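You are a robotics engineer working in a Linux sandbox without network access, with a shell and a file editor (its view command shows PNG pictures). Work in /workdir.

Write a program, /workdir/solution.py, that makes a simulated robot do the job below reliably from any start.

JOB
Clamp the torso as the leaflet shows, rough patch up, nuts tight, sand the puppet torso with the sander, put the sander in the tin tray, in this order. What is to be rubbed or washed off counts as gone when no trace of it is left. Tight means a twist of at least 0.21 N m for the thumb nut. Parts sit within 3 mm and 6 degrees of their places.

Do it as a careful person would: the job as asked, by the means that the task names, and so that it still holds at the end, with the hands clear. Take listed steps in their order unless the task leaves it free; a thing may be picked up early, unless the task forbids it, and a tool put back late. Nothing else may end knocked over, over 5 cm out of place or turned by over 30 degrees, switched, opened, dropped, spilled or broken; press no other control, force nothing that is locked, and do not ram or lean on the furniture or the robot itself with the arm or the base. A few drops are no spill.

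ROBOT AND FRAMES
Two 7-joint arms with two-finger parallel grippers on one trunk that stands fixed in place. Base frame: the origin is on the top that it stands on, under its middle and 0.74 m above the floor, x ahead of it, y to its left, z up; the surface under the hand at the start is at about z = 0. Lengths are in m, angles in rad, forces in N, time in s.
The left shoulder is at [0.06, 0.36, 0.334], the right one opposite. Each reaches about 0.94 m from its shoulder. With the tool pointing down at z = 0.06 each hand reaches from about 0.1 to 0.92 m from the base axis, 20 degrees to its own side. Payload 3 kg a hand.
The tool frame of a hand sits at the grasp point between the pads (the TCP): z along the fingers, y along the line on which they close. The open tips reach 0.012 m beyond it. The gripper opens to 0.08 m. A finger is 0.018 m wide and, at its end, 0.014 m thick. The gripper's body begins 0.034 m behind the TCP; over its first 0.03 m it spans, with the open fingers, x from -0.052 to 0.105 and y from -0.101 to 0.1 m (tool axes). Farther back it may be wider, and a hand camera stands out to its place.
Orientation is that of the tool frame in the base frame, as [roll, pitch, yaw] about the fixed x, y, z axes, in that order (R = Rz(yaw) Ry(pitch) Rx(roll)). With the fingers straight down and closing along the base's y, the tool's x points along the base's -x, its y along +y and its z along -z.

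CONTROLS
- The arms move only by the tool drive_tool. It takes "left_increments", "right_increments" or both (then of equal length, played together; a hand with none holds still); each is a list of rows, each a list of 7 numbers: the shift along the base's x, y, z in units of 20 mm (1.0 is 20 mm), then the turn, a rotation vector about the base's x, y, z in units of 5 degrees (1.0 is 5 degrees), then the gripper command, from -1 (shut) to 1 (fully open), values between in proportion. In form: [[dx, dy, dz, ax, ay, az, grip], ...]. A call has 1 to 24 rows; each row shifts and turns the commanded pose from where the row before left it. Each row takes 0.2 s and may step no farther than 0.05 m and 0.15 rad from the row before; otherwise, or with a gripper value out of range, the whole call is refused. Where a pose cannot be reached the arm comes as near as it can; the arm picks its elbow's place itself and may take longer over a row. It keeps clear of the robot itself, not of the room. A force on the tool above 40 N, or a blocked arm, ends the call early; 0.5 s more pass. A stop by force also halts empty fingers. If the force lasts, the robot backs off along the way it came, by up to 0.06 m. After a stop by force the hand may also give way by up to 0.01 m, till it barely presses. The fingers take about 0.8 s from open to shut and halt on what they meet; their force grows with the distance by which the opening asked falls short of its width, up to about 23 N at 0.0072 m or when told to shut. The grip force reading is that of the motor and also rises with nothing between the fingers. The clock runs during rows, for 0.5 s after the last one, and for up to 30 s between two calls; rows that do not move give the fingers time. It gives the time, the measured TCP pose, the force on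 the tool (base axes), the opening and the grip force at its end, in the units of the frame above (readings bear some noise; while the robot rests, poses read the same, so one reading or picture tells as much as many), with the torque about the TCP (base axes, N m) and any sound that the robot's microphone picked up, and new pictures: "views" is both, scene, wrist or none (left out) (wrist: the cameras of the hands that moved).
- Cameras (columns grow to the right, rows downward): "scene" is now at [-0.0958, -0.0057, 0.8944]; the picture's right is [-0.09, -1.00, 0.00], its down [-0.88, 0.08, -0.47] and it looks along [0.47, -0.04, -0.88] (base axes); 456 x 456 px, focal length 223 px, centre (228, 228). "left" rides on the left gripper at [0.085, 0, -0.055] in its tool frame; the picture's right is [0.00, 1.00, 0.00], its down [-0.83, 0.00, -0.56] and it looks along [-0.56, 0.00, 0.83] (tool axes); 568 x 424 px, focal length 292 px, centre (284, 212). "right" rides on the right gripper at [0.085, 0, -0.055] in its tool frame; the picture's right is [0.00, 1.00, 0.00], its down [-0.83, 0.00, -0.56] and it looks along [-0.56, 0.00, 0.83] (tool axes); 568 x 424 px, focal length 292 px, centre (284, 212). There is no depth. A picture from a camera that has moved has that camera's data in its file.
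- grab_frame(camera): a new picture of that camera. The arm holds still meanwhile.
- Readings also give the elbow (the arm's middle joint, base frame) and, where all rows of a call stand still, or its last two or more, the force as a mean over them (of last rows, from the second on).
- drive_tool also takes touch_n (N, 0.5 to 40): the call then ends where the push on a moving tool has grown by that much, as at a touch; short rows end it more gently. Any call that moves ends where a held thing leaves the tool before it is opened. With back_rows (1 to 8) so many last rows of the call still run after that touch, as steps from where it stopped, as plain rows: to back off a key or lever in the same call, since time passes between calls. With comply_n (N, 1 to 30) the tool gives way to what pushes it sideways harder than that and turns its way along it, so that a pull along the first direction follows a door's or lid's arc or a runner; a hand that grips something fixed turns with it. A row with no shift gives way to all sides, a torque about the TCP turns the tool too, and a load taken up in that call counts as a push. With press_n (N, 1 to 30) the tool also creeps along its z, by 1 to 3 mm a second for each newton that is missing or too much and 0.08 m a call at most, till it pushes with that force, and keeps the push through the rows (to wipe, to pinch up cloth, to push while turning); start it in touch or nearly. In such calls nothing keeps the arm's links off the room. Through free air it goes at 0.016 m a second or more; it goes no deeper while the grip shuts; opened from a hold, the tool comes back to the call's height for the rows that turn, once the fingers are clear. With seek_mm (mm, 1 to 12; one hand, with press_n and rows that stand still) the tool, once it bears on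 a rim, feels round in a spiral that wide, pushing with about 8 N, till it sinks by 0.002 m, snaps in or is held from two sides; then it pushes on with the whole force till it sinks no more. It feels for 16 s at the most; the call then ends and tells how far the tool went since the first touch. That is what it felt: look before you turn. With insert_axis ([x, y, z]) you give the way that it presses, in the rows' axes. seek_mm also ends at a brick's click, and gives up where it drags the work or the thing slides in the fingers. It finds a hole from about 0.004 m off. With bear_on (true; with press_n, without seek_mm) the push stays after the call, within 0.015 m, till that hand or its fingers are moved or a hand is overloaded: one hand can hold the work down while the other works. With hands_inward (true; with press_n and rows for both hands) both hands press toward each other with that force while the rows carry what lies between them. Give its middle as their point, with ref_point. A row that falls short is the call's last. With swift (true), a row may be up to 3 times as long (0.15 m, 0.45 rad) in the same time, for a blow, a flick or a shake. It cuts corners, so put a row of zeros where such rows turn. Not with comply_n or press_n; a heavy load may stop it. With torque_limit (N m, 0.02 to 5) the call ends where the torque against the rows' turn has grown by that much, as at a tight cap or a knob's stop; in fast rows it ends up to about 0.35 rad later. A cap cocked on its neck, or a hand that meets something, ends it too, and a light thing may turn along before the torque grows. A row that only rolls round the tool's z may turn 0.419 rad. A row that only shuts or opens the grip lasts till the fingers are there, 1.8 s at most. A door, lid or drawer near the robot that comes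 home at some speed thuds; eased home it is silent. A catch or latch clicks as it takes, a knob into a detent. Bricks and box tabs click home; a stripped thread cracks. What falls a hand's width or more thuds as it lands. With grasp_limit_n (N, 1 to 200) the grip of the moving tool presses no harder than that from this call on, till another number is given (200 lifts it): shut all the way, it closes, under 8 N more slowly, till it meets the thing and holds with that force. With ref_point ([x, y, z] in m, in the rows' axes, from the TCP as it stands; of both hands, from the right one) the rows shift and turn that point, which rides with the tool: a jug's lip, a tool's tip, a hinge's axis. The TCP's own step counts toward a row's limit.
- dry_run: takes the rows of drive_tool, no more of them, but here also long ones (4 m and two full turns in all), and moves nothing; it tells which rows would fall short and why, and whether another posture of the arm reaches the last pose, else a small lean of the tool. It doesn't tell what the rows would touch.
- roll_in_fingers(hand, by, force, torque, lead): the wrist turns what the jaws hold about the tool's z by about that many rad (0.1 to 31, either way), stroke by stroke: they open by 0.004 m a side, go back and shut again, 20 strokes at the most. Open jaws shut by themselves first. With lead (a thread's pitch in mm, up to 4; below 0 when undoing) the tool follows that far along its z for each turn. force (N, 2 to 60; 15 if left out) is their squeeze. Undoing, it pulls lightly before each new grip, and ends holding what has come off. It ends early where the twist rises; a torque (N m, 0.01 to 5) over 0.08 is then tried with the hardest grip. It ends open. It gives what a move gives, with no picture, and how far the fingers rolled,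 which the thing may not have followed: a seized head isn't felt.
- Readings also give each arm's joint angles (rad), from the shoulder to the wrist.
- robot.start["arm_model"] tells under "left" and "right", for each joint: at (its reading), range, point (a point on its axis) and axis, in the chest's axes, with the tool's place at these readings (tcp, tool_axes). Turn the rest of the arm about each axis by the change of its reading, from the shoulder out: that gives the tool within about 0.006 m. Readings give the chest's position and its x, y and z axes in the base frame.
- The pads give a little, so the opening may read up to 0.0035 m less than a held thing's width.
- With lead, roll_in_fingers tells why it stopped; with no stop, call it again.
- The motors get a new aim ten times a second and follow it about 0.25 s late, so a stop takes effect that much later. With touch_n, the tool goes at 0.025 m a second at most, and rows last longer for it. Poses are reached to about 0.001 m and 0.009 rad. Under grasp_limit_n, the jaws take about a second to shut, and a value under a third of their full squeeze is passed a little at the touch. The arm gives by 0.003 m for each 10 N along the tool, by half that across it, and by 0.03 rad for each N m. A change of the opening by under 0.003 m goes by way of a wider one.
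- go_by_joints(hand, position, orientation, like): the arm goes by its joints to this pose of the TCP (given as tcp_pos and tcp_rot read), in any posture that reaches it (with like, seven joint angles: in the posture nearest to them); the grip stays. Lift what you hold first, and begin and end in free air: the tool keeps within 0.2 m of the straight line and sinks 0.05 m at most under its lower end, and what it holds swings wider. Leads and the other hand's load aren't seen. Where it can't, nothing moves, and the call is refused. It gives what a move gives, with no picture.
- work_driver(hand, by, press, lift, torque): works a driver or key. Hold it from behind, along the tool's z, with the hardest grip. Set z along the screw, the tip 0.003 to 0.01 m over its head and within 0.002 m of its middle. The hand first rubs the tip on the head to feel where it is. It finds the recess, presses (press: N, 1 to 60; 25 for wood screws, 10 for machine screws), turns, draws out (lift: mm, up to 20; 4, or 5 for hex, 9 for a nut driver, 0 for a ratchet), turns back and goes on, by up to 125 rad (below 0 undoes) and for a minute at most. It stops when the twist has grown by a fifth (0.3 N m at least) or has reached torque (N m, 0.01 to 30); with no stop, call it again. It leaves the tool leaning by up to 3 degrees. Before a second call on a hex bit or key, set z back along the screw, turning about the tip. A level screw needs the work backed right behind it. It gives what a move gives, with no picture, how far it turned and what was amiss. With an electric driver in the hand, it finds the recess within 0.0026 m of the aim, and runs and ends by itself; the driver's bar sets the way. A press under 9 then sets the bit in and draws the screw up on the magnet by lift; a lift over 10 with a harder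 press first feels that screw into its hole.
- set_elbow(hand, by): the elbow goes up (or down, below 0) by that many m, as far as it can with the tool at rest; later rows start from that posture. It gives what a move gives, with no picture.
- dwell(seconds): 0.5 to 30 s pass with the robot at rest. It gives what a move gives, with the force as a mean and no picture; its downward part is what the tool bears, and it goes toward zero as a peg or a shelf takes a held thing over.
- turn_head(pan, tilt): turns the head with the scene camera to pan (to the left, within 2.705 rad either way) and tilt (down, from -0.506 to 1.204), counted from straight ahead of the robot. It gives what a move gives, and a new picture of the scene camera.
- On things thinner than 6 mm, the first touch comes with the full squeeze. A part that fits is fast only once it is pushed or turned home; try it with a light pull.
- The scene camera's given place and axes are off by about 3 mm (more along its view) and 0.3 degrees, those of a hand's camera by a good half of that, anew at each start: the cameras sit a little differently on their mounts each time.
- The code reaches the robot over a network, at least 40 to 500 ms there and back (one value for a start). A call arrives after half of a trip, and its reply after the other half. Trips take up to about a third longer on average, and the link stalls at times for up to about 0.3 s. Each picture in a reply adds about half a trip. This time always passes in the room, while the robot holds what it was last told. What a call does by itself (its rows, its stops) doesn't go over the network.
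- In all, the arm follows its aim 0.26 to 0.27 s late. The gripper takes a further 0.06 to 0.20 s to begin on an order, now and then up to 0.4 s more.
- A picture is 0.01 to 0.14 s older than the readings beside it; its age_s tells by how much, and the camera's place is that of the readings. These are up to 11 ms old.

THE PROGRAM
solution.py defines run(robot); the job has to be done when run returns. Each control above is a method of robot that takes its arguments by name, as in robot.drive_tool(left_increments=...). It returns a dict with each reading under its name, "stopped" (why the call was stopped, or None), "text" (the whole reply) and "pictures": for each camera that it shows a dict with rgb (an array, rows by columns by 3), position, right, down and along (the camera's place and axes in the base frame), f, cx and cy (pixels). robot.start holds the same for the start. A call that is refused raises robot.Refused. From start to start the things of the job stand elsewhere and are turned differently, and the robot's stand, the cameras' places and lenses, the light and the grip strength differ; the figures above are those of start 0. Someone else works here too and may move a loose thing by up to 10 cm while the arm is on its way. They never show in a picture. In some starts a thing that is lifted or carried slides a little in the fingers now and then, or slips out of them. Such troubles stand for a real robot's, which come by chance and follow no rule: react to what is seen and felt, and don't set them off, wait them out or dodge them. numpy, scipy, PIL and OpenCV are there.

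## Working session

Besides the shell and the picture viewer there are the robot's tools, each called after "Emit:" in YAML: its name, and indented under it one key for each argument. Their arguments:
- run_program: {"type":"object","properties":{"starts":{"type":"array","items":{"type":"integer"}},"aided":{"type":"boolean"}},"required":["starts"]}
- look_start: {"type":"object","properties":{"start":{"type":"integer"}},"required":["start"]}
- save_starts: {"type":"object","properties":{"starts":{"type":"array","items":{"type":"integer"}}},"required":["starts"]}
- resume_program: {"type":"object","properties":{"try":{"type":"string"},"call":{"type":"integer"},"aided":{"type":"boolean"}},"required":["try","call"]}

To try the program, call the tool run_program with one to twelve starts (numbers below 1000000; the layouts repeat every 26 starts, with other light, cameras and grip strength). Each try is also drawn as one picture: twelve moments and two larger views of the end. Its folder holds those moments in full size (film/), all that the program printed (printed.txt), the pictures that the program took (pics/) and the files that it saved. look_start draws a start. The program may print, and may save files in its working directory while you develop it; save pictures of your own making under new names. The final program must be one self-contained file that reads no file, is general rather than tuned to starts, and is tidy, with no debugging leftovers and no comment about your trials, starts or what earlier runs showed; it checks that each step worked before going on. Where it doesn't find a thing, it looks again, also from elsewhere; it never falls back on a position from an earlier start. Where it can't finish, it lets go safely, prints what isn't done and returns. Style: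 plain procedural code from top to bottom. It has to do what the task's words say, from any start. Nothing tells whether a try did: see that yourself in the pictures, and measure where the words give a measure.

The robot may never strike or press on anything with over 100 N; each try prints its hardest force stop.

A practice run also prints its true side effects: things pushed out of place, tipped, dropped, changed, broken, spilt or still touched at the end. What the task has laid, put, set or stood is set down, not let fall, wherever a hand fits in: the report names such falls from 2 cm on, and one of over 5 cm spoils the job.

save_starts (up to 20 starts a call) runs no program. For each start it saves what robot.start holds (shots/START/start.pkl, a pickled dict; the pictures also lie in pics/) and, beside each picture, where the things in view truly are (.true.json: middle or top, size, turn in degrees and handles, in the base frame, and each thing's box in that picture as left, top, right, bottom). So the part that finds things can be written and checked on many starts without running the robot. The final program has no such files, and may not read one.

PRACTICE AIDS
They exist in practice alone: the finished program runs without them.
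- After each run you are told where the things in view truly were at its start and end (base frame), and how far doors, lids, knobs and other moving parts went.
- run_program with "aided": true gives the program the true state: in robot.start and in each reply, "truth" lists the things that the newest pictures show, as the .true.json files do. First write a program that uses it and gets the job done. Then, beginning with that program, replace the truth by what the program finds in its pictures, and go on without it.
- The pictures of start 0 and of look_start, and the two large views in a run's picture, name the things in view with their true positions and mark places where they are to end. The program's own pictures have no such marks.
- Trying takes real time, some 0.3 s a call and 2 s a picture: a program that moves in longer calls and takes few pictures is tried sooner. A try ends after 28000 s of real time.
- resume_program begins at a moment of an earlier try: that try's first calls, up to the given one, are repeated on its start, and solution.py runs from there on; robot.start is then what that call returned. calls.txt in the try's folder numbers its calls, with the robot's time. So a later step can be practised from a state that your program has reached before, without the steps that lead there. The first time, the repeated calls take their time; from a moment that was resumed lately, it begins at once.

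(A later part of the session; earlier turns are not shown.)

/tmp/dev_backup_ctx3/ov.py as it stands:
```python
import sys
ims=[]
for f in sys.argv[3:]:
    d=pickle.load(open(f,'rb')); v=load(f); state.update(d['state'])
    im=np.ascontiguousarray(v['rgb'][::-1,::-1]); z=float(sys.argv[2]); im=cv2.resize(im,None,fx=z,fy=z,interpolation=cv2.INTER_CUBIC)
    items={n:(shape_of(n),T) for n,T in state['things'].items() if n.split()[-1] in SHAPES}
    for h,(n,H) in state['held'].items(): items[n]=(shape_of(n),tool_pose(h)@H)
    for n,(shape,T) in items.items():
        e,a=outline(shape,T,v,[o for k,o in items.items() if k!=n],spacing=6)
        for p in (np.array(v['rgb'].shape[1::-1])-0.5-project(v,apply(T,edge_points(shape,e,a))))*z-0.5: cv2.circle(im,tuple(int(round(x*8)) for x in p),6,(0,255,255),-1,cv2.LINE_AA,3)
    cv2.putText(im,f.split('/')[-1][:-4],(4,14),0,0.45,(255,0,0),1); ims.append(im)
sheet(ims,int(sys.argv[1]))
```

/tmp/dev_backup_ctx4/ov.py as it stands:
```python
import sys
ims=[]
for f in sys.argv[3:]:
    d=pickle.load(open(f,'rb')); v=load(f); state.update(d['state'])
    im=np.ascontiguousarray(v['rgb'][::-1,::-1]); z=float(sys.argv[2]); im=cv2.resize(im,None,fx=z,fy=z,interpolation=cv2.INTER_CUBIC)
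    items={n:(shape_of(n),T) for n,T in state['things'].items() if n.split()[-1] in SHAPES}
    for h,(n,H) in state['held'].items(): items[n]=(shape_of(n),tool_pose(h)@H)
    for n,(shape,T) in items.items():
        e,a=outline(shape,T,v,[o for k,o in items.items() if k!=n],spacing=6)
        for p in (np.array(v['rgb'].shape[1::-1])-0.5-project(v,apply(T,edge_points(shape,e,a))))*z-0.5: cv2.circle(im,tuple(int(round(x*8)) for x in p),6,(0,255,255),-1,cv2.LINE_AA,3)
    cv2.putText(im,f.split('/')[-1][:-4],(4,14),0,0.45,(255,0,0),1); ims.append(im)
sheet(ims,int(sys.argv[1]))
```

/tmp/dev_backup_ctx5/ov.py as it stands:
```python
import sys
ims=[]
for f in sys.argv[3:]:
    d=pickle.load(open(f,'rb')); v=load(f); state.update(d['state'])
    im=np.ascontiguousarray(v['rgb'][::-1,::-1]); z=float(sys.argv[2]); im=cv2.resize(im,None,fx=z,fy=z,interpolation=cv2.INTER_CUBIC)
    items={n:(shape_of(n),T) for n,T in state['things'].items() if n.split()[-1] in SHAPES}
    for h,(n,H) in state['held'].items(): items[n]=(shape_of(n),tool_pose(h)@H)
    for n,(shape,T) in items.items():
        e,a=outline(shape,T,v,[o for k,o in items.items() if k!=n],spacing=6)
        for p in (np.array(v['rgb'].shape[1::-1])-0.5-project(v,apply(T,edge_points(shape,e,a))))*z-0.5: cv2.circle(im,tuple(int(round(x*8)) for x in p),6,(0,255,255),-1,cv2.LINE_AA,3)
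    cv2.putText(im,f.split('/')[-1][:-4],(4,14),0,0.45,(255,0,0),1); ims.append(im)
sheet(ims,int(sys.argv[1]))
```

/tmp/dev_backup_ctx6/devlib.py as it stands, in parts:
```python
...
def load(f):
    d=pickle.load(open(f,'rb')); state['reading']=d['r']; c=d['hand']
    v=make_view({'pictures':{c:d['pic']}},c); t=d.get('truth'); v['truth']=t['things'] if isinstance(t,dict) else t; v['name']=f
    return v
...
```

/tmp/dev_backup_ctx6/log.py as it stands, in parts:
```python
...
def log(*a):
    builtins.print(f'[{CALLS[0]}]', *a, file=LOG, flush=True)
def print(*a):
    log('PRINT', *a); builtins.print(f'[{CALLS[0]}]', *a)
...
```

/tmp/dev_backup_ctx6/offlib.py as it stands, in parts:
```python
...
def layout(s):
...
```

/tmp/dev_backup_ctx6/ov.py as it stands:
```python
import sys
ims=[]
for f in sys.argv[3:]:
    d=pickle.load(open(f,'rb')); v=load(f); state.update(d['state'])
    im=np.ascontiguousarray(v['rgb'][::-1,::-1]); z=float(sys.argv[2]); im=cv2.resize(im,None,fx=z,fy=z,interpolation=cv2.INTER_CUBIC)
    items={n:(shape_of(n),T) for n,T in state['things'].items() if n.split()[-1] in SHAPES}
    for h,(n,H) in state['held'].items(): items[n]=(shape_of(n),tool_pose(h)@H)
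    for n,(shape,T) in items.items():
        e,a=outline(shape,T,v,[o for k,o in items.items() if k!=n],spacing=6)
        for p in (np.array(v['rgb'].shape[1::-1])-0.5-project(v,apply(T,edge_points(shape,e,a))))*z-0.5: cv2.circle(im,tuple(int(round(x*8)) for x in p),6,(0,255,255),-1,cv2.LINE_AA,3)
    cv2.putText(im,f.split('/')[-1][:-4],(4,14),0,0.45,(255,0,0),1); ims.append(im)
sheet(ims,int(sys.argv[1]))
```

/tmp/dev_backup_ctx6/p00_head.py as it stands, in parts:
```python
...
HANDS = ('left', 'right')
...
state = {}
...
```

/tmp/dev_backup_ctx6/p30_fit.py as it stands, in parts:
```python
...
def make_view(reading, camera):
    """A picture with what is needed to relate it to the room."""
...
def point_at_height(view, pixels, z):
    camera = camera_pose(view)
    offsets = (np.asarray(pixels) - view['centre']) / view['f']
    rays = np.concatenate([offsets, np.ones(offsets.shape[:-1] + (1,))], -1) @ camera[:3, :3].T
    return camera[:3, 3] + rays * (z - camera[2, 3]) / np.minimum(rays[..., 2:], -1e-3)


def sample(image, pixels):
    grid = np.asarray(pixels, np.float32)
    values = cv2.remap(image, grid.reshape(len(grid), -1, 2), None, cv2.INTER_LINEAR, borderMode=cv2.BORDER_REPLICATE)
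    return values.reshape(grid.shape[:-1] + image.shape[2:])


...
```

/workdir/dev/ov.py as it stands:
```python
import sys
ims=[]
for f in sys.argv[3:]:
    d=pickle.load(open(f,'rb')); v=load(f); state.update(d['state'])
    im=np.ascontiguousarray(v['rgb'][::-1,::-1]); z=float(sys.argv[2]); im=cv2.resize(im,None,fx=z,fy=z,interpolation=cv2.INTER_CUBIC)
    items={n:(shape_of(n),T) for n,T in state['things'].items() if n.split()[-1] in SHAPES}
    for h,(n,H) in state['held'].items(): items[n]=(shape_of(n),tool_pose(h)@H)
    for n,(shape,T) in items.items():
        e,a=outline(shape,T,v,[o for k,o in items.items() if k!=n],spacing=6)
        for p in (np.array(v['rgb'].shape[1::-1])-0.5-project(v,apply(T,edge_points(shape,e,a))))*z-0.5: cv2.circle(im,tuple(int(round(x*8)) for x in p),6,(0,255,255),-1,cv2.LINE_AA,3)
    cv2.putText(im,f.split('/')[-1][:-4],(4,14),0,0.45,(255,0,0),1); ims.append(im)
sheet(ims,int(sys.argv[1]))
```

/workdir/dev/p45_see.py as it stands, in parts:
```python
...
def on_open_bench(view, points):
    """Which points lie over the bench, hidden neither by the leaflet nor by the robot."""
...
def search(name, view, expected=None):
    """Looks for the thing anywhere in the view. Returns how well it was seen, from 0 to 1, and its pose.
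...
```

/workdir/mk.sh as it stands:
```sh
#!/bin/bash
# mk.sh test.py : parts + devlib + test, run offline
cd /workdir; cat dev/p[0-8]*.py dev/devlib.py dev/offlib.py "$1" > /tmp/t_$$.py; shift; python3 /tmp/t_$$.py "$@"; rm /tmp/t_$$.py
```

View /workdir/v/a.png

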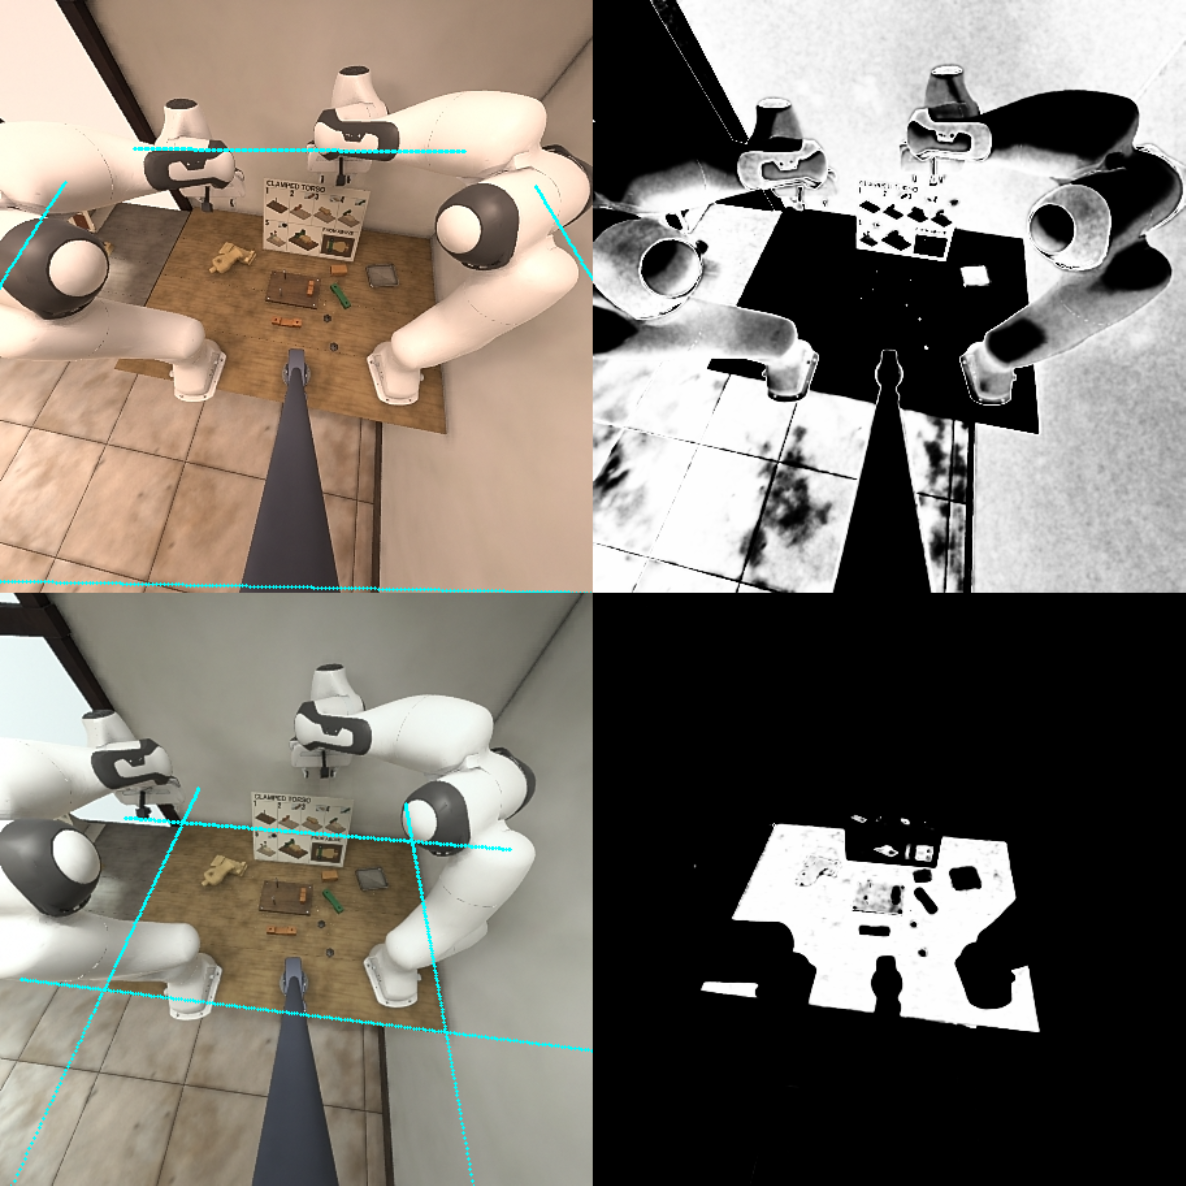

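```bash
cd /workdir && ./mk.sh dev/ov.py 3 1 runs/056_start38/v020.pkl runs/056_start38/v021.pkl runs/056_start38/v022.pkl
```

```text
(no output)
```

View /workdir/v/a.png

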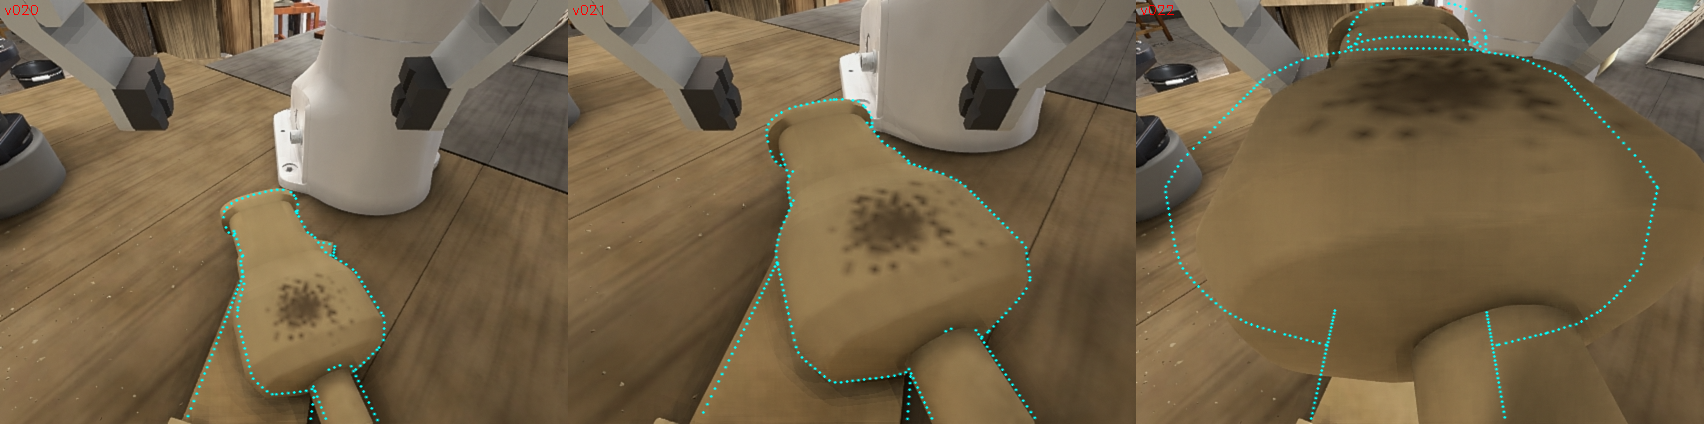

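Emit:
save_starts:
  starts: [100,101,102,103,104,105,106,107,108,109,110,111,112,113,114,115,116,117,118,119]

```text
shots/100: start.pkl, pics/000_scene.true.json, pics/000_right.true.json, pics/000_left.true.json
shots/101: start.pkl, pics/000_scene.true.json, pics/000_right.true.json, pics/000_left.true.json
shots/102: start.pkl, pics/000_scene.true.json, pics/000_right.true.json, pics/000_left.true.json
shots/103: start.pkl, pics/000_scene.true.json, pics/000_right.true.json, pics/000_left.true.json
shots/104: start.pkl, pics/000_scene.true.json, pics/000_right.true.json, pics/000_left.true.json
shots/105: start.pkl, pics/000_scene.true.json, pics/000_right.true.json, pics/000_left.true.json
shots/106: start.pkl, pics/000_scene.true.json, pics/000_right.true.json, pics/000_left.true.json
shots/107: start.pkl, pics/000_scene.true.json, pics/000_right.true.json, pics/000_left.true.json
shots/108: start.pkl, pics/000_scene.true.json, pics/000_right.true.json, pics/000_left.true.json
shots/109: start.pkl, pics/000_scene.true.json, pics/000_right.true.json, pics/000_left.true.json
shots/110: start.pkl, pics/000_scene.true.json, pics/000_right.true.json, pics/000_left.true.json
shots/111: start.pkl, pics/000_scene.true.json, pics/000_right.true.json, pics/000_left.true.json
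shots/112: start.pkl, pics/000_scene.true.json, pics/000_right.true.json, pics/000_left.true.json
shots/113: start.pkl, pics/000_scene.true.json, pics/000_right.true.json, pics/000_left.true.json
shots/114: start.pkl, pics/000_scene.true.json, pics/000_right.true.json, pics/000_left.true.json
shots/115: start.pkl, pics/000_scene.true.json, pics/000_right.true.json, pics/000_left.true.json
shots/116: start.pkl, pics/000_scene.true.json, pics/000_right.true.json, pics/000_left.true.json
shots/117: start.pkl, pics/000_scene.true.json, pics/000_right.true.json, pics/000_left.true.json
shots/118: start.pkl, pics/000_scene.true.json, pics/000_right.true.json, pics/000_left.true.json
shots/119: start.pkl, pics/000_scene.true.json, pics/000_right.true.json, pics/000_left.true.json
```

```bash
cd /workdir && grep -h "\] load " runs/04[2-9]*/log.txt runs/05*/log.txt | python3 -c "
import sys,re,numpy as np
rows=[]
for l in sys.stdin:
    m=re.search(r'load (.*) (True|False) (\d+) (\S+) moved \[(.*?)\] r\[(.*?)\](?: err \[(.*?)\])?',l)
    if not m or 'nut' in m[1]: continue
    f=lambda s: np.linalg.norm([float(x) for x in s.split()]) if s else -1
    rows.append((m[1],m[2],int(m[3]),float(m[4]),f(m[5]),f(m[6]),f(m[7])))
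print(len(rows), {n:sum(r[2]==n for r in rows) for n in set(r[2] for r in rows)})
for r in rows:
    if r[2]>60 or r[3]<0.88 or r[6]>4 or r[5]>8 or r[4]>10: print(*[round(x,2) if isinstance(x,float) else x for x in r])
"
cat > dev/t50.py <<'E'
import sys
def wood(view,scene):
    h,w=view['rgb'].shape[:2]
    px=np.stack(np.meshgrid(np.arange(2,w,6),np.arange(2,h,6)),-1).reshape(-1,2)
    P=point_at_height(view,px,0)
    ok=np.linalg.norm(P-(0.22,-0.05,0),axis=1)<0.25 if scene else on_open_bench(view,P)
    logs=np.log(cv2.GaussianBlur(view['rgb'].astype(np.float32),(0,0),0.7)+4); t=sample(-np.diff(logs),px[ok][None])[0] if ok.any() else np.zeros((1,2))
    d=np.exp(-cdist(t,t,'sqeuclidean')/0.04**2).mean(1)
    return t[d.argmax()],d.max(),ok.sum(),np.median(sample(view['rgb'],px[ok][None])[0][:,1]) if ok.any() else 0
for s in sys.argv[1:]:
    layout(int(s)%26); st=pickle.load(open(f'shots/{s}/start.pkl','rb'))
    state.update(arm_model=st['arm_model'],reading=st,camera_error=dict.fromkeys((*HANDS,'scene'),np.eye(4)))
    state['edges']+= []
    print(s,*['%s %.2f %.2f d%.2f n%4d g%3d |'%(c[0],*r[0],*r[1:]) for c in ('scene','left','right') for r in [wood(make_view(st,c),c=='scene')]])
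E
./mk.sh dev/t50.py 0 1 2 3 4 5 6 7 8 9 10 11 37 38 $(seq 100 119)
```

```text
818 {2: 626, 51: 185, 93: 7}
torso True 51 0.87 0.14 0.64 0.94
torso True 93 0.84 0.28 0.33 1.73
torso True 93 0.84 0.22 0.14 1.86
torso True 51 0.87 3.26 3.5 1.69
bar True 51 1.0 6.51 0.75 4.15
torso True 51 0.87 0.82 0.3 1.35
bar True 51 1.0 3.06 13.42 12.72
torso True 51 0.86 1.59 0.28 0.57
torso True 51 0.95 2.16 14.03 1.85
torso True 51 0.97 4.7 10.57 1.6
sander True 51 1.0 10.48 4.03 0.84
torso True 93 0.82 4.3 9.39 1.58
sander True 51 1.0 2.05 6.13 5.03
torso True 51 0.94 5.85 27.4 1.74
sander True 2 0.97 2.92 3.33 4.25
torso True 51 0.87 0.14 0.37 1.49
torso True 51 0.87 0.3 0.14 1.74
sander True 51 0.94 10.03 3.31 2.22
sander True 2 1.0 2.57 0.62 4.04
torso True 51 0.87 0.49 0.46 0.57
torso True 93 0.83 0.83 1.02 1.54
sander True 51 1.0 12.95 1.22 1.71
torso True 51 0.87 1.31 0.77 0.73
torso True 93 0.83 0.37 0.22 1.32
torso True 93 0.85 0.17 0.37 2.03
torso True 51 0.85 0.54 0.14 0.77
torso True 93 0.71 24.03 38.93 36.45
torso True 51 0.86 1.69 0.75 0.88
0 s 0.22 0.37 d0.57 n 299 g102 | l 0.18 0.37 d0.47 n2655 g 76 | r 0.25 0.42 d0.79 n 623 g 78 |
1 s 0.18 0.34 d0.54 n 266 g 69 | l 0.15 0.33 d0.61 n1459 g 78 | r 0.13 0.32 d0.71 n2618 g 83 |
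2 s 0.20 0.33 d0.60 n 332 g122 | l 0.20 0.35 d0.73 n1132 g100 | r 0.16 0.32 d0.67 n2801 g102 |
3 s 0.21 0.35 d0.57 n 196 g 83 | l 0.22 0.36 d0.49 n2785 g 92 | r 0.19 0.34 d0.76 n1572 g 98 |
4 s 0.21 0.32 d0.60 n 248 g109 | l 0.19 0.35 d0.68 n 860 g 78 | r 0.15 0.32 d0.69 n2442 g 91 |
5 s 0.16 0.30 d0.60 n 305 g100 | l 0.16 0.31 d0.77 n1168 g103 | r 0.17 0.30 d0.71 n3048 g 96 |
6 s 0.20 0.39 d0.58 n 301 g130 | l 0.21 0.39 d0.66 n2532 g 99 | r 0.25 0.40 d0.66 n2135 g 99 |
7 s 0.19 0.34 d0.57 n 299 g106 | l 0.14 0.32 d0.78 n 788 g113 | r 0.19 0.33 d0.67 n3474 g106 |
8 s 0.18 0.31 d0.69 n 309 g 88 | l 0.18 0.31 d0.64 n2726 g 96 | r 0.22 0.37 d0.60 n2834 g 94 |
9 s 0.17 0.34 d0.64 n 253 g 78 | l 0.19 0.31 d0.70 n2422 g 96 | r 0.16 0.30 d0.77 n1591 g 98 |
10 s 0.21 0.36 d0.60 n 285 g 98 | l 0.19 0.35 d0.57 n3759 g110 | r 0.24 0.36 d0.76 n1473 g 87 |
11 s 0.17 0.36 d0.62 n 185 g106 | l 0.22 0.37 d0.45 n3398 g 88 | r 0.17 0.35 d0.75 n 321 g 96 |
37 s 0.33 0.42 d0.58 n 188 g101 | l 0.23 0.37 d0.63 n3185 g 91 | r 0.20 0.36 d0.71 n 837 g 74 |
38 s 0.19 0.34 d0.62 n 331 g112 | l 0.22 0.36 d0.68 n1154 g 92 | r 0.20 0.36 d0.65 n1819 g 92 |
100 s 0.20 0.31 d0.61 n 176 g 99 | l 0.18 0.31 d0.47 n3767 g 97 | r 0.18 0.30 d0.66 n2670 g 83 |
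101 s 0.22 0.31 d0.59 n 308 g 97 | l 0.19 0.34 d0.62 n 770 g 93 | r 0.13 0.27 d0.74 n2473 g 80 |
102 s 0.21 0.32 d0.56 n 322 g110 | l 0.18 0.32 d0.70 n1475 g 99 | r 0.21 0.33 d0.71 n2438 g120 |
103 s 0.22 0.36 d0.57 n 204 g105 | l 0.18 0.35 d0.74 n1264 g102 | r 0.15 0.34 d0.68 n2936 g113 |
104 s 0.20 0.36 d0.58 n 299 g 85 | l 0.21 0.36 d0.57 n2743 g 89 | r 0.20 0.36 d0.72 n2301 g 92 |
105 s 0.22 0.38 d0.52 n 247 g 86 | l 0.21 0.41 d0.58 n 958 g 81 | r 0.21 0.40 d0.69 n2538 g 78 |
106 s 0.22 0.38 d0.58 n 254 g103 | l 0.20 0.35 d0.70 n1155 g 91 | r 0.14 0.32 d0.76 n2025 g 74 |
107 s 0.24 0.38 d0.56 n 290 g114 | l 0.21 0.37 d0.54 n2166 g 93 | r 0.23 0.36 d0.76 n1971 g101 |
108 s 0.22 0.31 d0.60 n 201 g111 | l 0.16 0.25 d0.73 n1262 g119 | r 0.19 0.28 d0.65 n2795 g108 |
109 s 0.21 0.32 d0.59 n 210 g101 | l 0.22 0.35 d0.74 n 780 g 98 | r 0.20 0.32 d0.69 n3205 g 91 |
110 s 0.20 0.30 d0.61 n 218 g104 | l 0.26 0.34 d0.55 n3535 g 85 | r 0.23 0.34 d0.74 n1430 g 94 |
111 s 0.26 0.42 d0.56 n 198 g 99 | l 0.25 0.38 d0.73 n1572 g112 | r 0.21 0.36 d0.65 n3052 g 96 |
112 s 0.19 0.37 d0.67 n 203 g102 | l 0.16 0.32 d0.59 n3282 g103 | r 0.21 0.38 d0.75 n1909 g 96 |
113 s 0.22 0.38 d0.65 n 239 g104 | l 0.21 0.40 d0.53 n3261 g 95 | r 0.21 0.39 d0.77 n1227 g 89 |
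114 s 0.23 0.30 d0.61 n 270 g102 | l 0.20 0.32 d0.53 n3355 g 85 | r 0.19 0.32 d0.66 n2821 g 85 |
115 s 0.21 0.34 d0.61 n 334 g 92 | l 0.23 0.34 d0.62 n3554 g101 | r 0.21 0.36 d0.77 n 743 g 82 |
116 s 0.18 0.28 d0.61 n 313 g 97 | l 0.20 0.33 d0.70 n1111 g 99 | r 0.18 0.33 d0.68 n2803 g 96 |
117 s 0.21 0.34 d0.64 n 248 g 94 | l 0.20 0.33 d0.62 n3277 g100 | r 0.20 0.33 d0.81 n1860 g 89 |
118 s 0.20 0.33 d0.57 n 269 g 89 | l 0.17 0.34 d0.62 n2353 g113 | r 0.20 0.34 d0.79 n 309 g 97 |
119 s 0.16 0.31 d0.61 n 243 g100 | l 0.17 0.33 d0.58 n3771 g115 | r 0.17 0.34 d0.61 n2768 g 91 |
```

```bash
cd /workdir && awk -F'[][]' '$2>=118 && $2<=186' runs/056_start28/log.txt | grep -v "best_gr\|refit" | cut -c1-170; echo; awk -F'[][]' '$2>=145 && $2<=204' runs/056_start34/log.txt | grep -v "best_gr\|refit" | cut -c1-170; grep -H "load bar True 51 1.0" runs/0[45]*/log.txt | grep "13\.[0-9]" | cut -c1-200
```

```text
[121]   drive l  [ 326.8 -322.2  151.3] F [-0.2 -1.1 -0.3] gap 44.5  
[123] v024 left
[123] search bar 0.99 [ 295.4 -303.9    0. ] r[  -0.    -0.  -118.2] err [-0.6 -0.9  0. ] yaw -118/-118.0 tilt 0/0
[124]   go_by l  [ 327.1 -321.3   72.2] F [-0.2  0.3 -1.5] gap 44.5  
[126] v025 left
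[127]   drive l {'touch_n': 6} [ 327.2 -321.7   27. ] F [0.6 0.2 0.4] gap 44.5  
[128]   go_by l  [ 327.3 -320.6   26.9] F [-0.4  0.1  0.1] gap 44.5  
[129]   drive l  [ 327.3 -320.6   26.8] F [-0.3  0.4 -0.3] gap 25.1  
[130]   drive l  [ 327.6 -320.7  147.7] F [-1.  -0.1 -1. ] gap 25.1  
[132] v026 left
[132] load bar True 2 1.0 moved [ 0.7 -1.5  0.1] r[-0.2 -0.4  0.3] err [-1.6 -0.7 -0.2] yaw 61/-119.0 tilt 1/0
[136] v027 left
[136] load bar True 2 1.0 moved [0.3 0.6 0. ] r[ 0.   0.1 -0.1] err [-0.9 -1.8 -0.3] yaw 126/-55.0 tilt 0/1
[137]   go_by l  [288.2 -33.5 122. ] F [0.8 0.3 0.3] gap 25.1  
[139] v028 left
[139] load bar True 2 0.98 moved [-0.1 -0.1  0.1] r[ 0.2 -0.   0.1] err [-0.3 -1.8 -0.6] yaw 125/-55.0 tilt 0/1
[141]   go_by l  [288.5 -33.9 122.5] F [ 0.3 -1.2 -0.2] gap 25.1  
[143] v029 left
[143] load bar True 2 0.97 moved [0.  0.2 0.4] r[-0.1  0.  -0. ] err [ 0.  -1.4 -0.4] yaw 126/-54.0 tilt 0/0
[144]   drive l {'touch_n': 4} [288.8 -34.6  97.7] F [ 0.7  0.7 -0.4] gap 25.1 stopped in row 11 (left hand): TOUCH 
[145]   drive l {'touch_n': 4} [289.  -34.6  96.9] F [ 0.7  0.4 -0.7] gap 25.1 stopped in row 3 (left hand): TOUCH 
[146]   drive l  [288.9 -33.3 125.2] F [0.3 0.1 0. ] gap 25.1  
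[148] v030 left
[148] load bar True 2 1.0 moved [ 0.2 -0.1 -0.7] r[0.1 1.2 0. ] err [-1.1 -1.  -0.9] yaw 126/-54.0 tilt 1/2
[149]   go_by l  [289.6 -31.7 121.8] F [ 0.2 -0.5  0.1] gap 25.1  
[151] v031 left
[151] load bar True 2 1.0 moved [-0.   0.3  0.2] r[ 0.6 -0.1 -0.1] err [-0.9 -1.2 -0.8] yaw 126/-54.0 tilt 1/1
[153]   go_by l  [289.9 -32.1 121.3] F [ 0.6  0.  -0.1] gap 25.1  
[155] v032 left
[155] load bar True 2 1.0 moved [-0.2 -0.3 -0.4] r[0.  0.1 0.1] err [-0.7 -1.3  0.1] yaw 126/-54.0 tilt 0/1
[156]   drive l {'touch_n': 4} [290.2 -32.5 118.8] F [-0.5 -0.7  0.1] gap 25.1 stopped in row 3 (left hand): TOUCH 
[157]   drive l {'touch_n': 4} [290.4 -32.3 118.8] F [-0.2 -0.5  0.2] gap 25.1 stopped in row 2 (left hand): TOUCH 
[158]   drive l  [291.6 -31.8 124.5] F [-1.  -0.3  0.6] gap 25.1  
[160] v033 left
[160] load bar True 2 1.0 moved [0.1 0.3 0.4] r[ 0.5 -0.1 -0.1] err [-0.3 -1.2 -0.4] yaw 126/-54.0 tilt 0/1
[162]   go_by l  [289.7 -31.5 121.7] F [-0.5 -0.3 -1.4] gap 25.1  
[164] v034 left
[164] load bar True 2 1.0 moved [-0.1 -0.  -0.1] r[-0.4  0.   0. ] err [-0.1 -1.5 -0.8] yaw 126/-54.0 tilt 0/1
[165]   drive l {'touch_n': 4} [289.8 -32.  118.8] F [ 0.8 -0.3  0.3] gap 25.1 stopped in row 3 (left hand): TOUCH 
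[166]   drive l {'touch_n': 4} [289.8 -32.1 118.8] F [ 0.6 -0.1  0.5] gap 25.1 stopped in row 2 (left hand): TOUCH 
[167]   drive l  [289.9 -31.  124.9] F [ 0.4  0.6 -0.5] gap 25.1  
[169] v035 left
[169] load bar True 2 1.0 moved [ 0.1  0.1 -0.4] r[ 0.5  0.  -0.1] err [-0.9 -1.2 -0.5] yaw 126/-54.0 tilt 0/1
[171]   go_by l  [290.4 -31.7 122.1] F [-0.2  0.5  0.2] gap 25.1  
[173] v036 left
[173] load bar True 2 1.0 moved [ 0.2 -0.2  0.4] r[-0.3 -0.1  0.1] err [-0.5 -1.9 -0.3] yaw 126/-54.0 tilt 0/1
[175]   go_by l  [290.6 -32.  121.3] F [ 0.5 -0.4  0.5] gap 25.1  
[177] v037 left
[177] load bar True 2 1.0 moved [-0.1 -0.  -0.2] r[ 0.1 -0.  -0. ] err [-0.2 -1.2 -0.2] yaw 126/-54.0 tilt 0/1
[179]   go_by l  [290.3 -31.8 122. ] F [ 0.4 -0.4 -0.2] gap 25.1  
[181] v038 left
[181] load bar True 2 1.0 moved [ 0.  -0.   0.3] r[-0.1  0.1  0. ] err [-0.7 -1.9 -0.1] yaw 126/-54.0 tilt 0/1
[182]   drive l {'touch_n': 4} [290.4 -31.9 118.9] F [-0.5  0.   0.9] gap 25.1 stopped in row 3 (left hand): TOUCH 
[183]   drive l {'touch_n': 4} [290.4 -31.9 118.9] F [ 0.1 -0.1  0.2] gap 25.1 stopped in row 2 (left hand): TOUCH 
[184]   drive l  [289.2 -31.6 125. ] F [ 0.2 -0.4 -1.2] gap 25.1  
[184] PRINT Setback in "put the bar over the torso": the bar does not go down to its place
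[185]   drive l  [289.3 -31.5 143.8] F [-0.1  0.4 -0.6] gap 25.1  

[149] v029 right
[149] load bar True 51 1.0 moved [-0.9  2.5 -0.3] r[ 0.1 -0.2 -0.3] err [ 0.1  1.3 -0.1] yaw -99/81.0 tilt 0/0
[150]   go_by r  [ 391.1 -157.6  122.1] F [ 0.1  0.4 -0.1] gap 25.3  
[152] v030 right
[152] load bar True 2 0.97 moved [-0.5 -0.6  0.3] r[0.3 0.1 0.1] err [-0.1  0.7 -0.4] yaw -99/81.0 tilt 0/0
[154]   go_by r  [ 390.7 -156.9  122.5] F [ 0.4  0.4 -0.6] gap 25.3  
[156] v031 right
[156] load bar True 2 1.0 moved [ 0.9  0.3 -0.5] r[-0.3 -0.  -0.2] err [-0.3  0.9 -0.6] yaw -99/81.0 tilt 0/0
[158]   go_by r  [ 391.6 -157.7  122. ] F [0.5 0.  0.2] gap 25.3  
[160] v032 right
[160] load bar True 2 1.0 moved [-0.8  0.1  0.5] r[0.1 0.  0.1] err [ 0.3  1.2 -0.7] yaw -100/80.0 tilt 0/0
[162]   go_by r  [ 391.  -157.6  122.4] F [-0.5 -0.6 -0.4] gap 25.3  
[164] v033 right
[164] load bar True 2 0.99 moved [ 0.1 -0.5 -0.3] r[-0.2  0.   0. ] err [-0.3  0.8 -0.8] yaw -99/81.0 tilt 0/0
[165]   drive r {'touch_n': 4} [ 390.5 -157.8   98.2] F [ 0.4 -0.1 -0.5] gap 25.3 stopped in row 10 (right hand): TOUCH 
[166]   drive r {'touch_n': 4} [ 390.5 -157.7   98. ] F [-0.4 -0.6 -0.2] gap 25.3 stopped in row 2 (right hand): TOUCH 
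[167]   drive r  [ 390.4 -157.7  125.4] F [ 0.1 -0.7 -0.3] gap 25.3  
[169] v034 right
[169] load bar True 2 1.0 moved [-0.3  0.2  0.3] r[ 0.2  0.5 -0. ] err [ 0.4  0.9 -0.9] yaw -99/81.0 tilt 1/1
[171]   go_by r  [ 391.3 -159.   122.6] F [-0.2 -0.1 -0.1] gap 25.3  
[173] v035 right
[173] load bar True 2 1.0 moved [ 0.7 -0.  -0.3] r[-0.4 -0.1 -0.2] err [-0.3  1.5 -0.6] yaw -99/81.0 tilt 1/0
[175]   go_by r  [ 391.3 -158.9  122.3] F [ 0.2 -0.8 -0.1] gap 25.3  
[177] v036 right
[177] load bar True 2 1.0 moved [-0.1  0.1 -0. ] r[ 0.2 -0.   0.1] err [-0.3  0.9 -0.9] yaw -99/81.0 tilt 0/0
[178]   drive r {'touch_n': 4} [ 391.4 -159.   119.1] F [0.4 0.  0.4] gap 25.3 stopped in row 3 (right hand): TOUCH 
[179]   drive r {'touch_n': 4} [ 391.7 -159.6  119. ] F [-0.3  0.4  1.5] gap 25.3 stopped in row 2 (right hand): TOUCH 
[180]   drive r  [ 391.3 -159.6  126. ] F [ 0.1  0.6 -0.7] gap 25.3  
[182] v037 right
[182] load bar True 2 1.0 moved [ 0.1 -0.1 -0.2] r[ 0.4 -0.   0. ] err [-0.2  1.  -0.1] yaw -100/81.0 tilt 1/0
[184]   go_by r  [ 392.  -159.5  121.8] F [ 0.3  0.1 -1.1] gap 25.3  
[186] v038 right
[186] load bar True 2 1.0 moved [-0.3  0.1 -0. ] r[-0.2  0.  -0. ] err [-0.4  1.4 -0. ] yaw -100/81.0 tilt 0/1
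[188]   go_by r  [ 391.6 -159.3  121.8] F [-0.8 -0.2 -1. ] gap 25.3  
[190] v039 right
[190] load bar True 2 1.0 moved [ 0.1 -0.2  0.5] r[-0.4 -0.  -0. ] err [-0.7  1.4 -0.5] yaw -100/81.0 tilt 0/0
[191]   drive r {'touch_n': 4} [ 392.  -159.   118.9] F [ 0.4 -0.4  0. ] gap 25.3 stopped in row 3 (right hand): TOUCH 
[192]   drive r {'touch_n': 4} [ 392.  -159.   118.9] F [ 0.1 -0.5 -0.2] gap 25.3 stopped in row 2 (right hand): TOUCH 
[193]   drive r  [ 391.5 -159.5  125. ] F [ 0.   1.  -1.4] gap 25.3  
[195] v040 right
[195] load bar True 2 1.0 moved [ 0.1  0.3 -0. ] r[ 0.1 -0.  -0.1] err [ 0.2  1.6 -0.4] yaw -99/81.0 tilt 0/0
[197]   go_by r  [ 391.6 -159.3  122.8] F [-0.8 -0.5 -0.5] gap 25.3  
[199] v041 right
[199] load bar True 2 1.0 moved [-0.2  0.2 -0. ] r[-0.1  0.1 -0. ] err [ 0.3  1.6 -0.5] yaw -99/81.0 tilt 0/0
[200]   drive r {'touch_n': 4} [ 391.6 -159.2  119.1] F [ 0.8 -0.8  0. ] gap 25.3 stopped in row 3 (right hand): TOUCH 
[201]   drive r {'touch_n': 4} [ 391.6 -159.4  119.1] F [-0.4  0.3  0. ] gap 25.3 stopped in row 2 (right hand): TOUCH 
[202]   drive r  [ 391.3 -160.   126.8] F [0.8 0.3 0.1] gap 25.3  
[202] PRINT Setback in "put the bar over the torso": the bar does not go down to its place
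[203]   drive r  [ 390.1 -159.8  144.7] F [ 0.  -1.5 -0.6] gap 25.3  
runs/050_start21/log.txt:[124] load bar True 51 1.0 moved [2.6 0.2 1.6] r[ 0.4 13.4  0.5] err [  1.7   0.5 -12.6] yaw 91/-89.0 tilt 13/0
```

```bash
cd /workdir && awk -F'[][]' '$2>=100 && $2<=260' runs/056_start28/log.txt | grep  "refit\|calib\|PRINT\|check" | cut -c1-170; echo; awk -F'[][]' '$2>=100 && $2<=260' runs/056_start34/log.txt | grep  "refit\|calib\|PRINT\|check" | cut -c1-170; grep calib runs/056_start{28,34}/log.txt; ./mk.sh dev/ov.py 2 1.4 runs/056_start28/v029.pkl runs/056_start28/v034.pkl runs/056_start34/v033.pkl runs/056_start34/v039.pkl
```

```text
[104] refit_jig 0.9 [286.  -90.6   0. ] r[  0.    0.  -54.5]
[107] refit_jig 0.83 [286.1 -90.5   0. ] r[  0.    0.  -54.4]
[112] refit_jig 0.9 [286.3 -90.4   0. ] r[  0.    0.  -54.3]
[112] check torso True 0.9 0.93 [ 4.4  0.6 51.8] r[ 0.1  0.2 -0.2] err [ 0.3  1.4 -0.2] yaw -54/-54.0 tilt 0/0
[136] refit_jig 0.83 [285.4 -92.5   0. ] r[  0.    0.  -54.1]
[139] refit_jig 0.86 [285.4 -92.8   0. ] r[  0.    0.  -54.1]
[143] refit_jig 0.78 [285.3 -92.7   0. ] r[  0.   0. -54.]
[148] refit_jig 0.83 [285.3 -92.6   0. ] r[  0.    0.  -54.1]
[151] refit_jig 0.82 [285.2 -92.8   0. ] r[  0.   0. -54.]
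[155] refit_jig 0.88 [285.4 -92.7   0. ] r[  0.    0.  -54.1]
[160] refit_jig 0.81 [285.5 -92.7   0. ] r[  0.    0.  -54.1]
[164] refit_jig 0.85 [285.2 -92.6   0. ] r[  0.   0. -54.]
[169] refit_jig 0.86 [285.6 -92.5   0. ] r[  0.    0.  -54.1]
[173] refit_jig 0.88 [285.2 -92.8   0. ] r[  0.    0.  -54.1]
[177] refit_jig 0.84 [285.2 -92.7   0. ] r[  0.    0.  -54.1]
[181] refit_jig 0.85 [285.2 -92.8   0. ] r[  0.    0.  -54.1]
[184] PRINT Setback in "put the bar over the torso": the bar does not go down to its place
[210] refit_jig 0.86 [285.2 -92.5   0. ] r[  0.    0.  -54.1]
[213] refit_jig 0.82 [285.1 -92.7   0. ] r[  0.   0. -54.]
[217] refit_jig 0.86 [285.4 -92.7   0. ] r[  0.   0. -54.]
[222] refit_jig 0.8 [285.3 -92.6   0. ] r[  0.    0.  -54.1]
[222] check bar True 0.8 0.95 [-45.7   0.2  52. ] r[  -0.9   -1.  -179.7] err [-0.  -0.4  0. ] yaw 126/-54.0 tilt 1/0

[100] refit_jig 0.89 [ 349.7 -197.1    0. ] r[ -0.   -0.  -99.4]
[100] check torso True 0.89 0.81 [ 4.5 -0.3 52. ] r[-0.   0.3  0.2] err [-0.3 -0.5  0. ] yaw -99/-99.0 tilt 0/0
[149] refit_jig 0.9 [ 349.6 -195.     0. ] r[ -0.   -0.  -99.4]
[152] refit_jig 0.95 [ 349.4 -195.2    0. ] r[ -0.   -0.  -99.3]
[156] refit_jig 0.96 [ 349.3 -195.2    0. ] r[ -0.   -0.  -99.3]
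[160] refit_jig 0.94 [ 349.4 -195.1    0. ] r[ -0.   -0.  -99.3]
[164] refit_jig 0.96 [ 349.3 -195.3    0. ] r[ -0.   -0.  -99.3]
[169] refit_jig 0.93 [ 349.5 -195.2    0. ] r[ -0.   -0.  -99.3]
[173] refit_jig 0.96 [ 349.3 -195.2    0. ] r[ -0.   -0.  -99.3]
[177] refit_jig 0.89 [ 349.1 -195.2    0. ] r[ -0.   -0.  -99.3]
[182] refit_jig 0.94 [ 349.5 -195.2    0. ] r[ -0.   -0.  -99.3]
[186] refit_jig 0.97 [ 349.6 -195.2    0. ] r[ -0.   -0.  -99.4]
[190] refit_jig 0.96 [ 349.4 -195.3    0. ] r[ -0.   -0.  -99.3]
[195] refit_jig 0.93 [ 349.3 -195.2    0. ] r[ -0.   -0.  -99.3]
[199] refit_jig 0.93 [ 349.6 -195.1    0. ] r[ -0.   -0.  -99.3]
[202] PRINT Setback in "put the bar over the torso": the bar does not go down to its place
[228] refit_jig 0.92 [ 349.4 -194.9    0. ] r[ -0.   -0.  -99.3]
[231] refit_jig 0.87 [ 349.7 -195.2    0. ] r[ -0.   -0.  -99.3]
[235] refit_jig 0.93 [ 349.5 -195.     0. ] r[ -0.   -0.  -99.3]
[240] refit_jig 0.88 [ 349.4 -195.2    0. ] r[ -0.   -0.  -99.4]
[240] check bar True 0.88 0.95 [-44.6  -0.4  51.9] r[  0.3   1.7 179.9] err [ 0.5  0.8 -0. ] yaw 80/-99.0 tilt 1/0
runs/056_start28/log.txt:[36] calibrate left 0.84 jig [285.2 -92.1   0. ] r[  0.    0.  -54.2] cam [ 0.3 -0.3 -1.2] r[-0.1 -0.1 -0. ]
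runs/056_start28/log.txt:[82] calibrate right 0.89 jig [286.2 -90.8   0. ] r[  0.    0.  -54.4] cam [ 0.1 -0.2  0.1] r[-0.2 -0.  -0. ]
runs/056_start34/log.txt:[25] calibrate right 0.88 jig [ 349.9 -195.2    0. ] r[ -0.   -0.  -99.4] cam [-0.4  0.1  1.2] r[0.  0.1 0.1]
runs/056_start34/log.txt:[71] calibrate left 0.9 jig [ 349.8 -197.4    0. ] r[ -0.   -0.  -99.4] cam [-0.5 -0.   1.7] r[-0.1 -0.1 -0. ]
```

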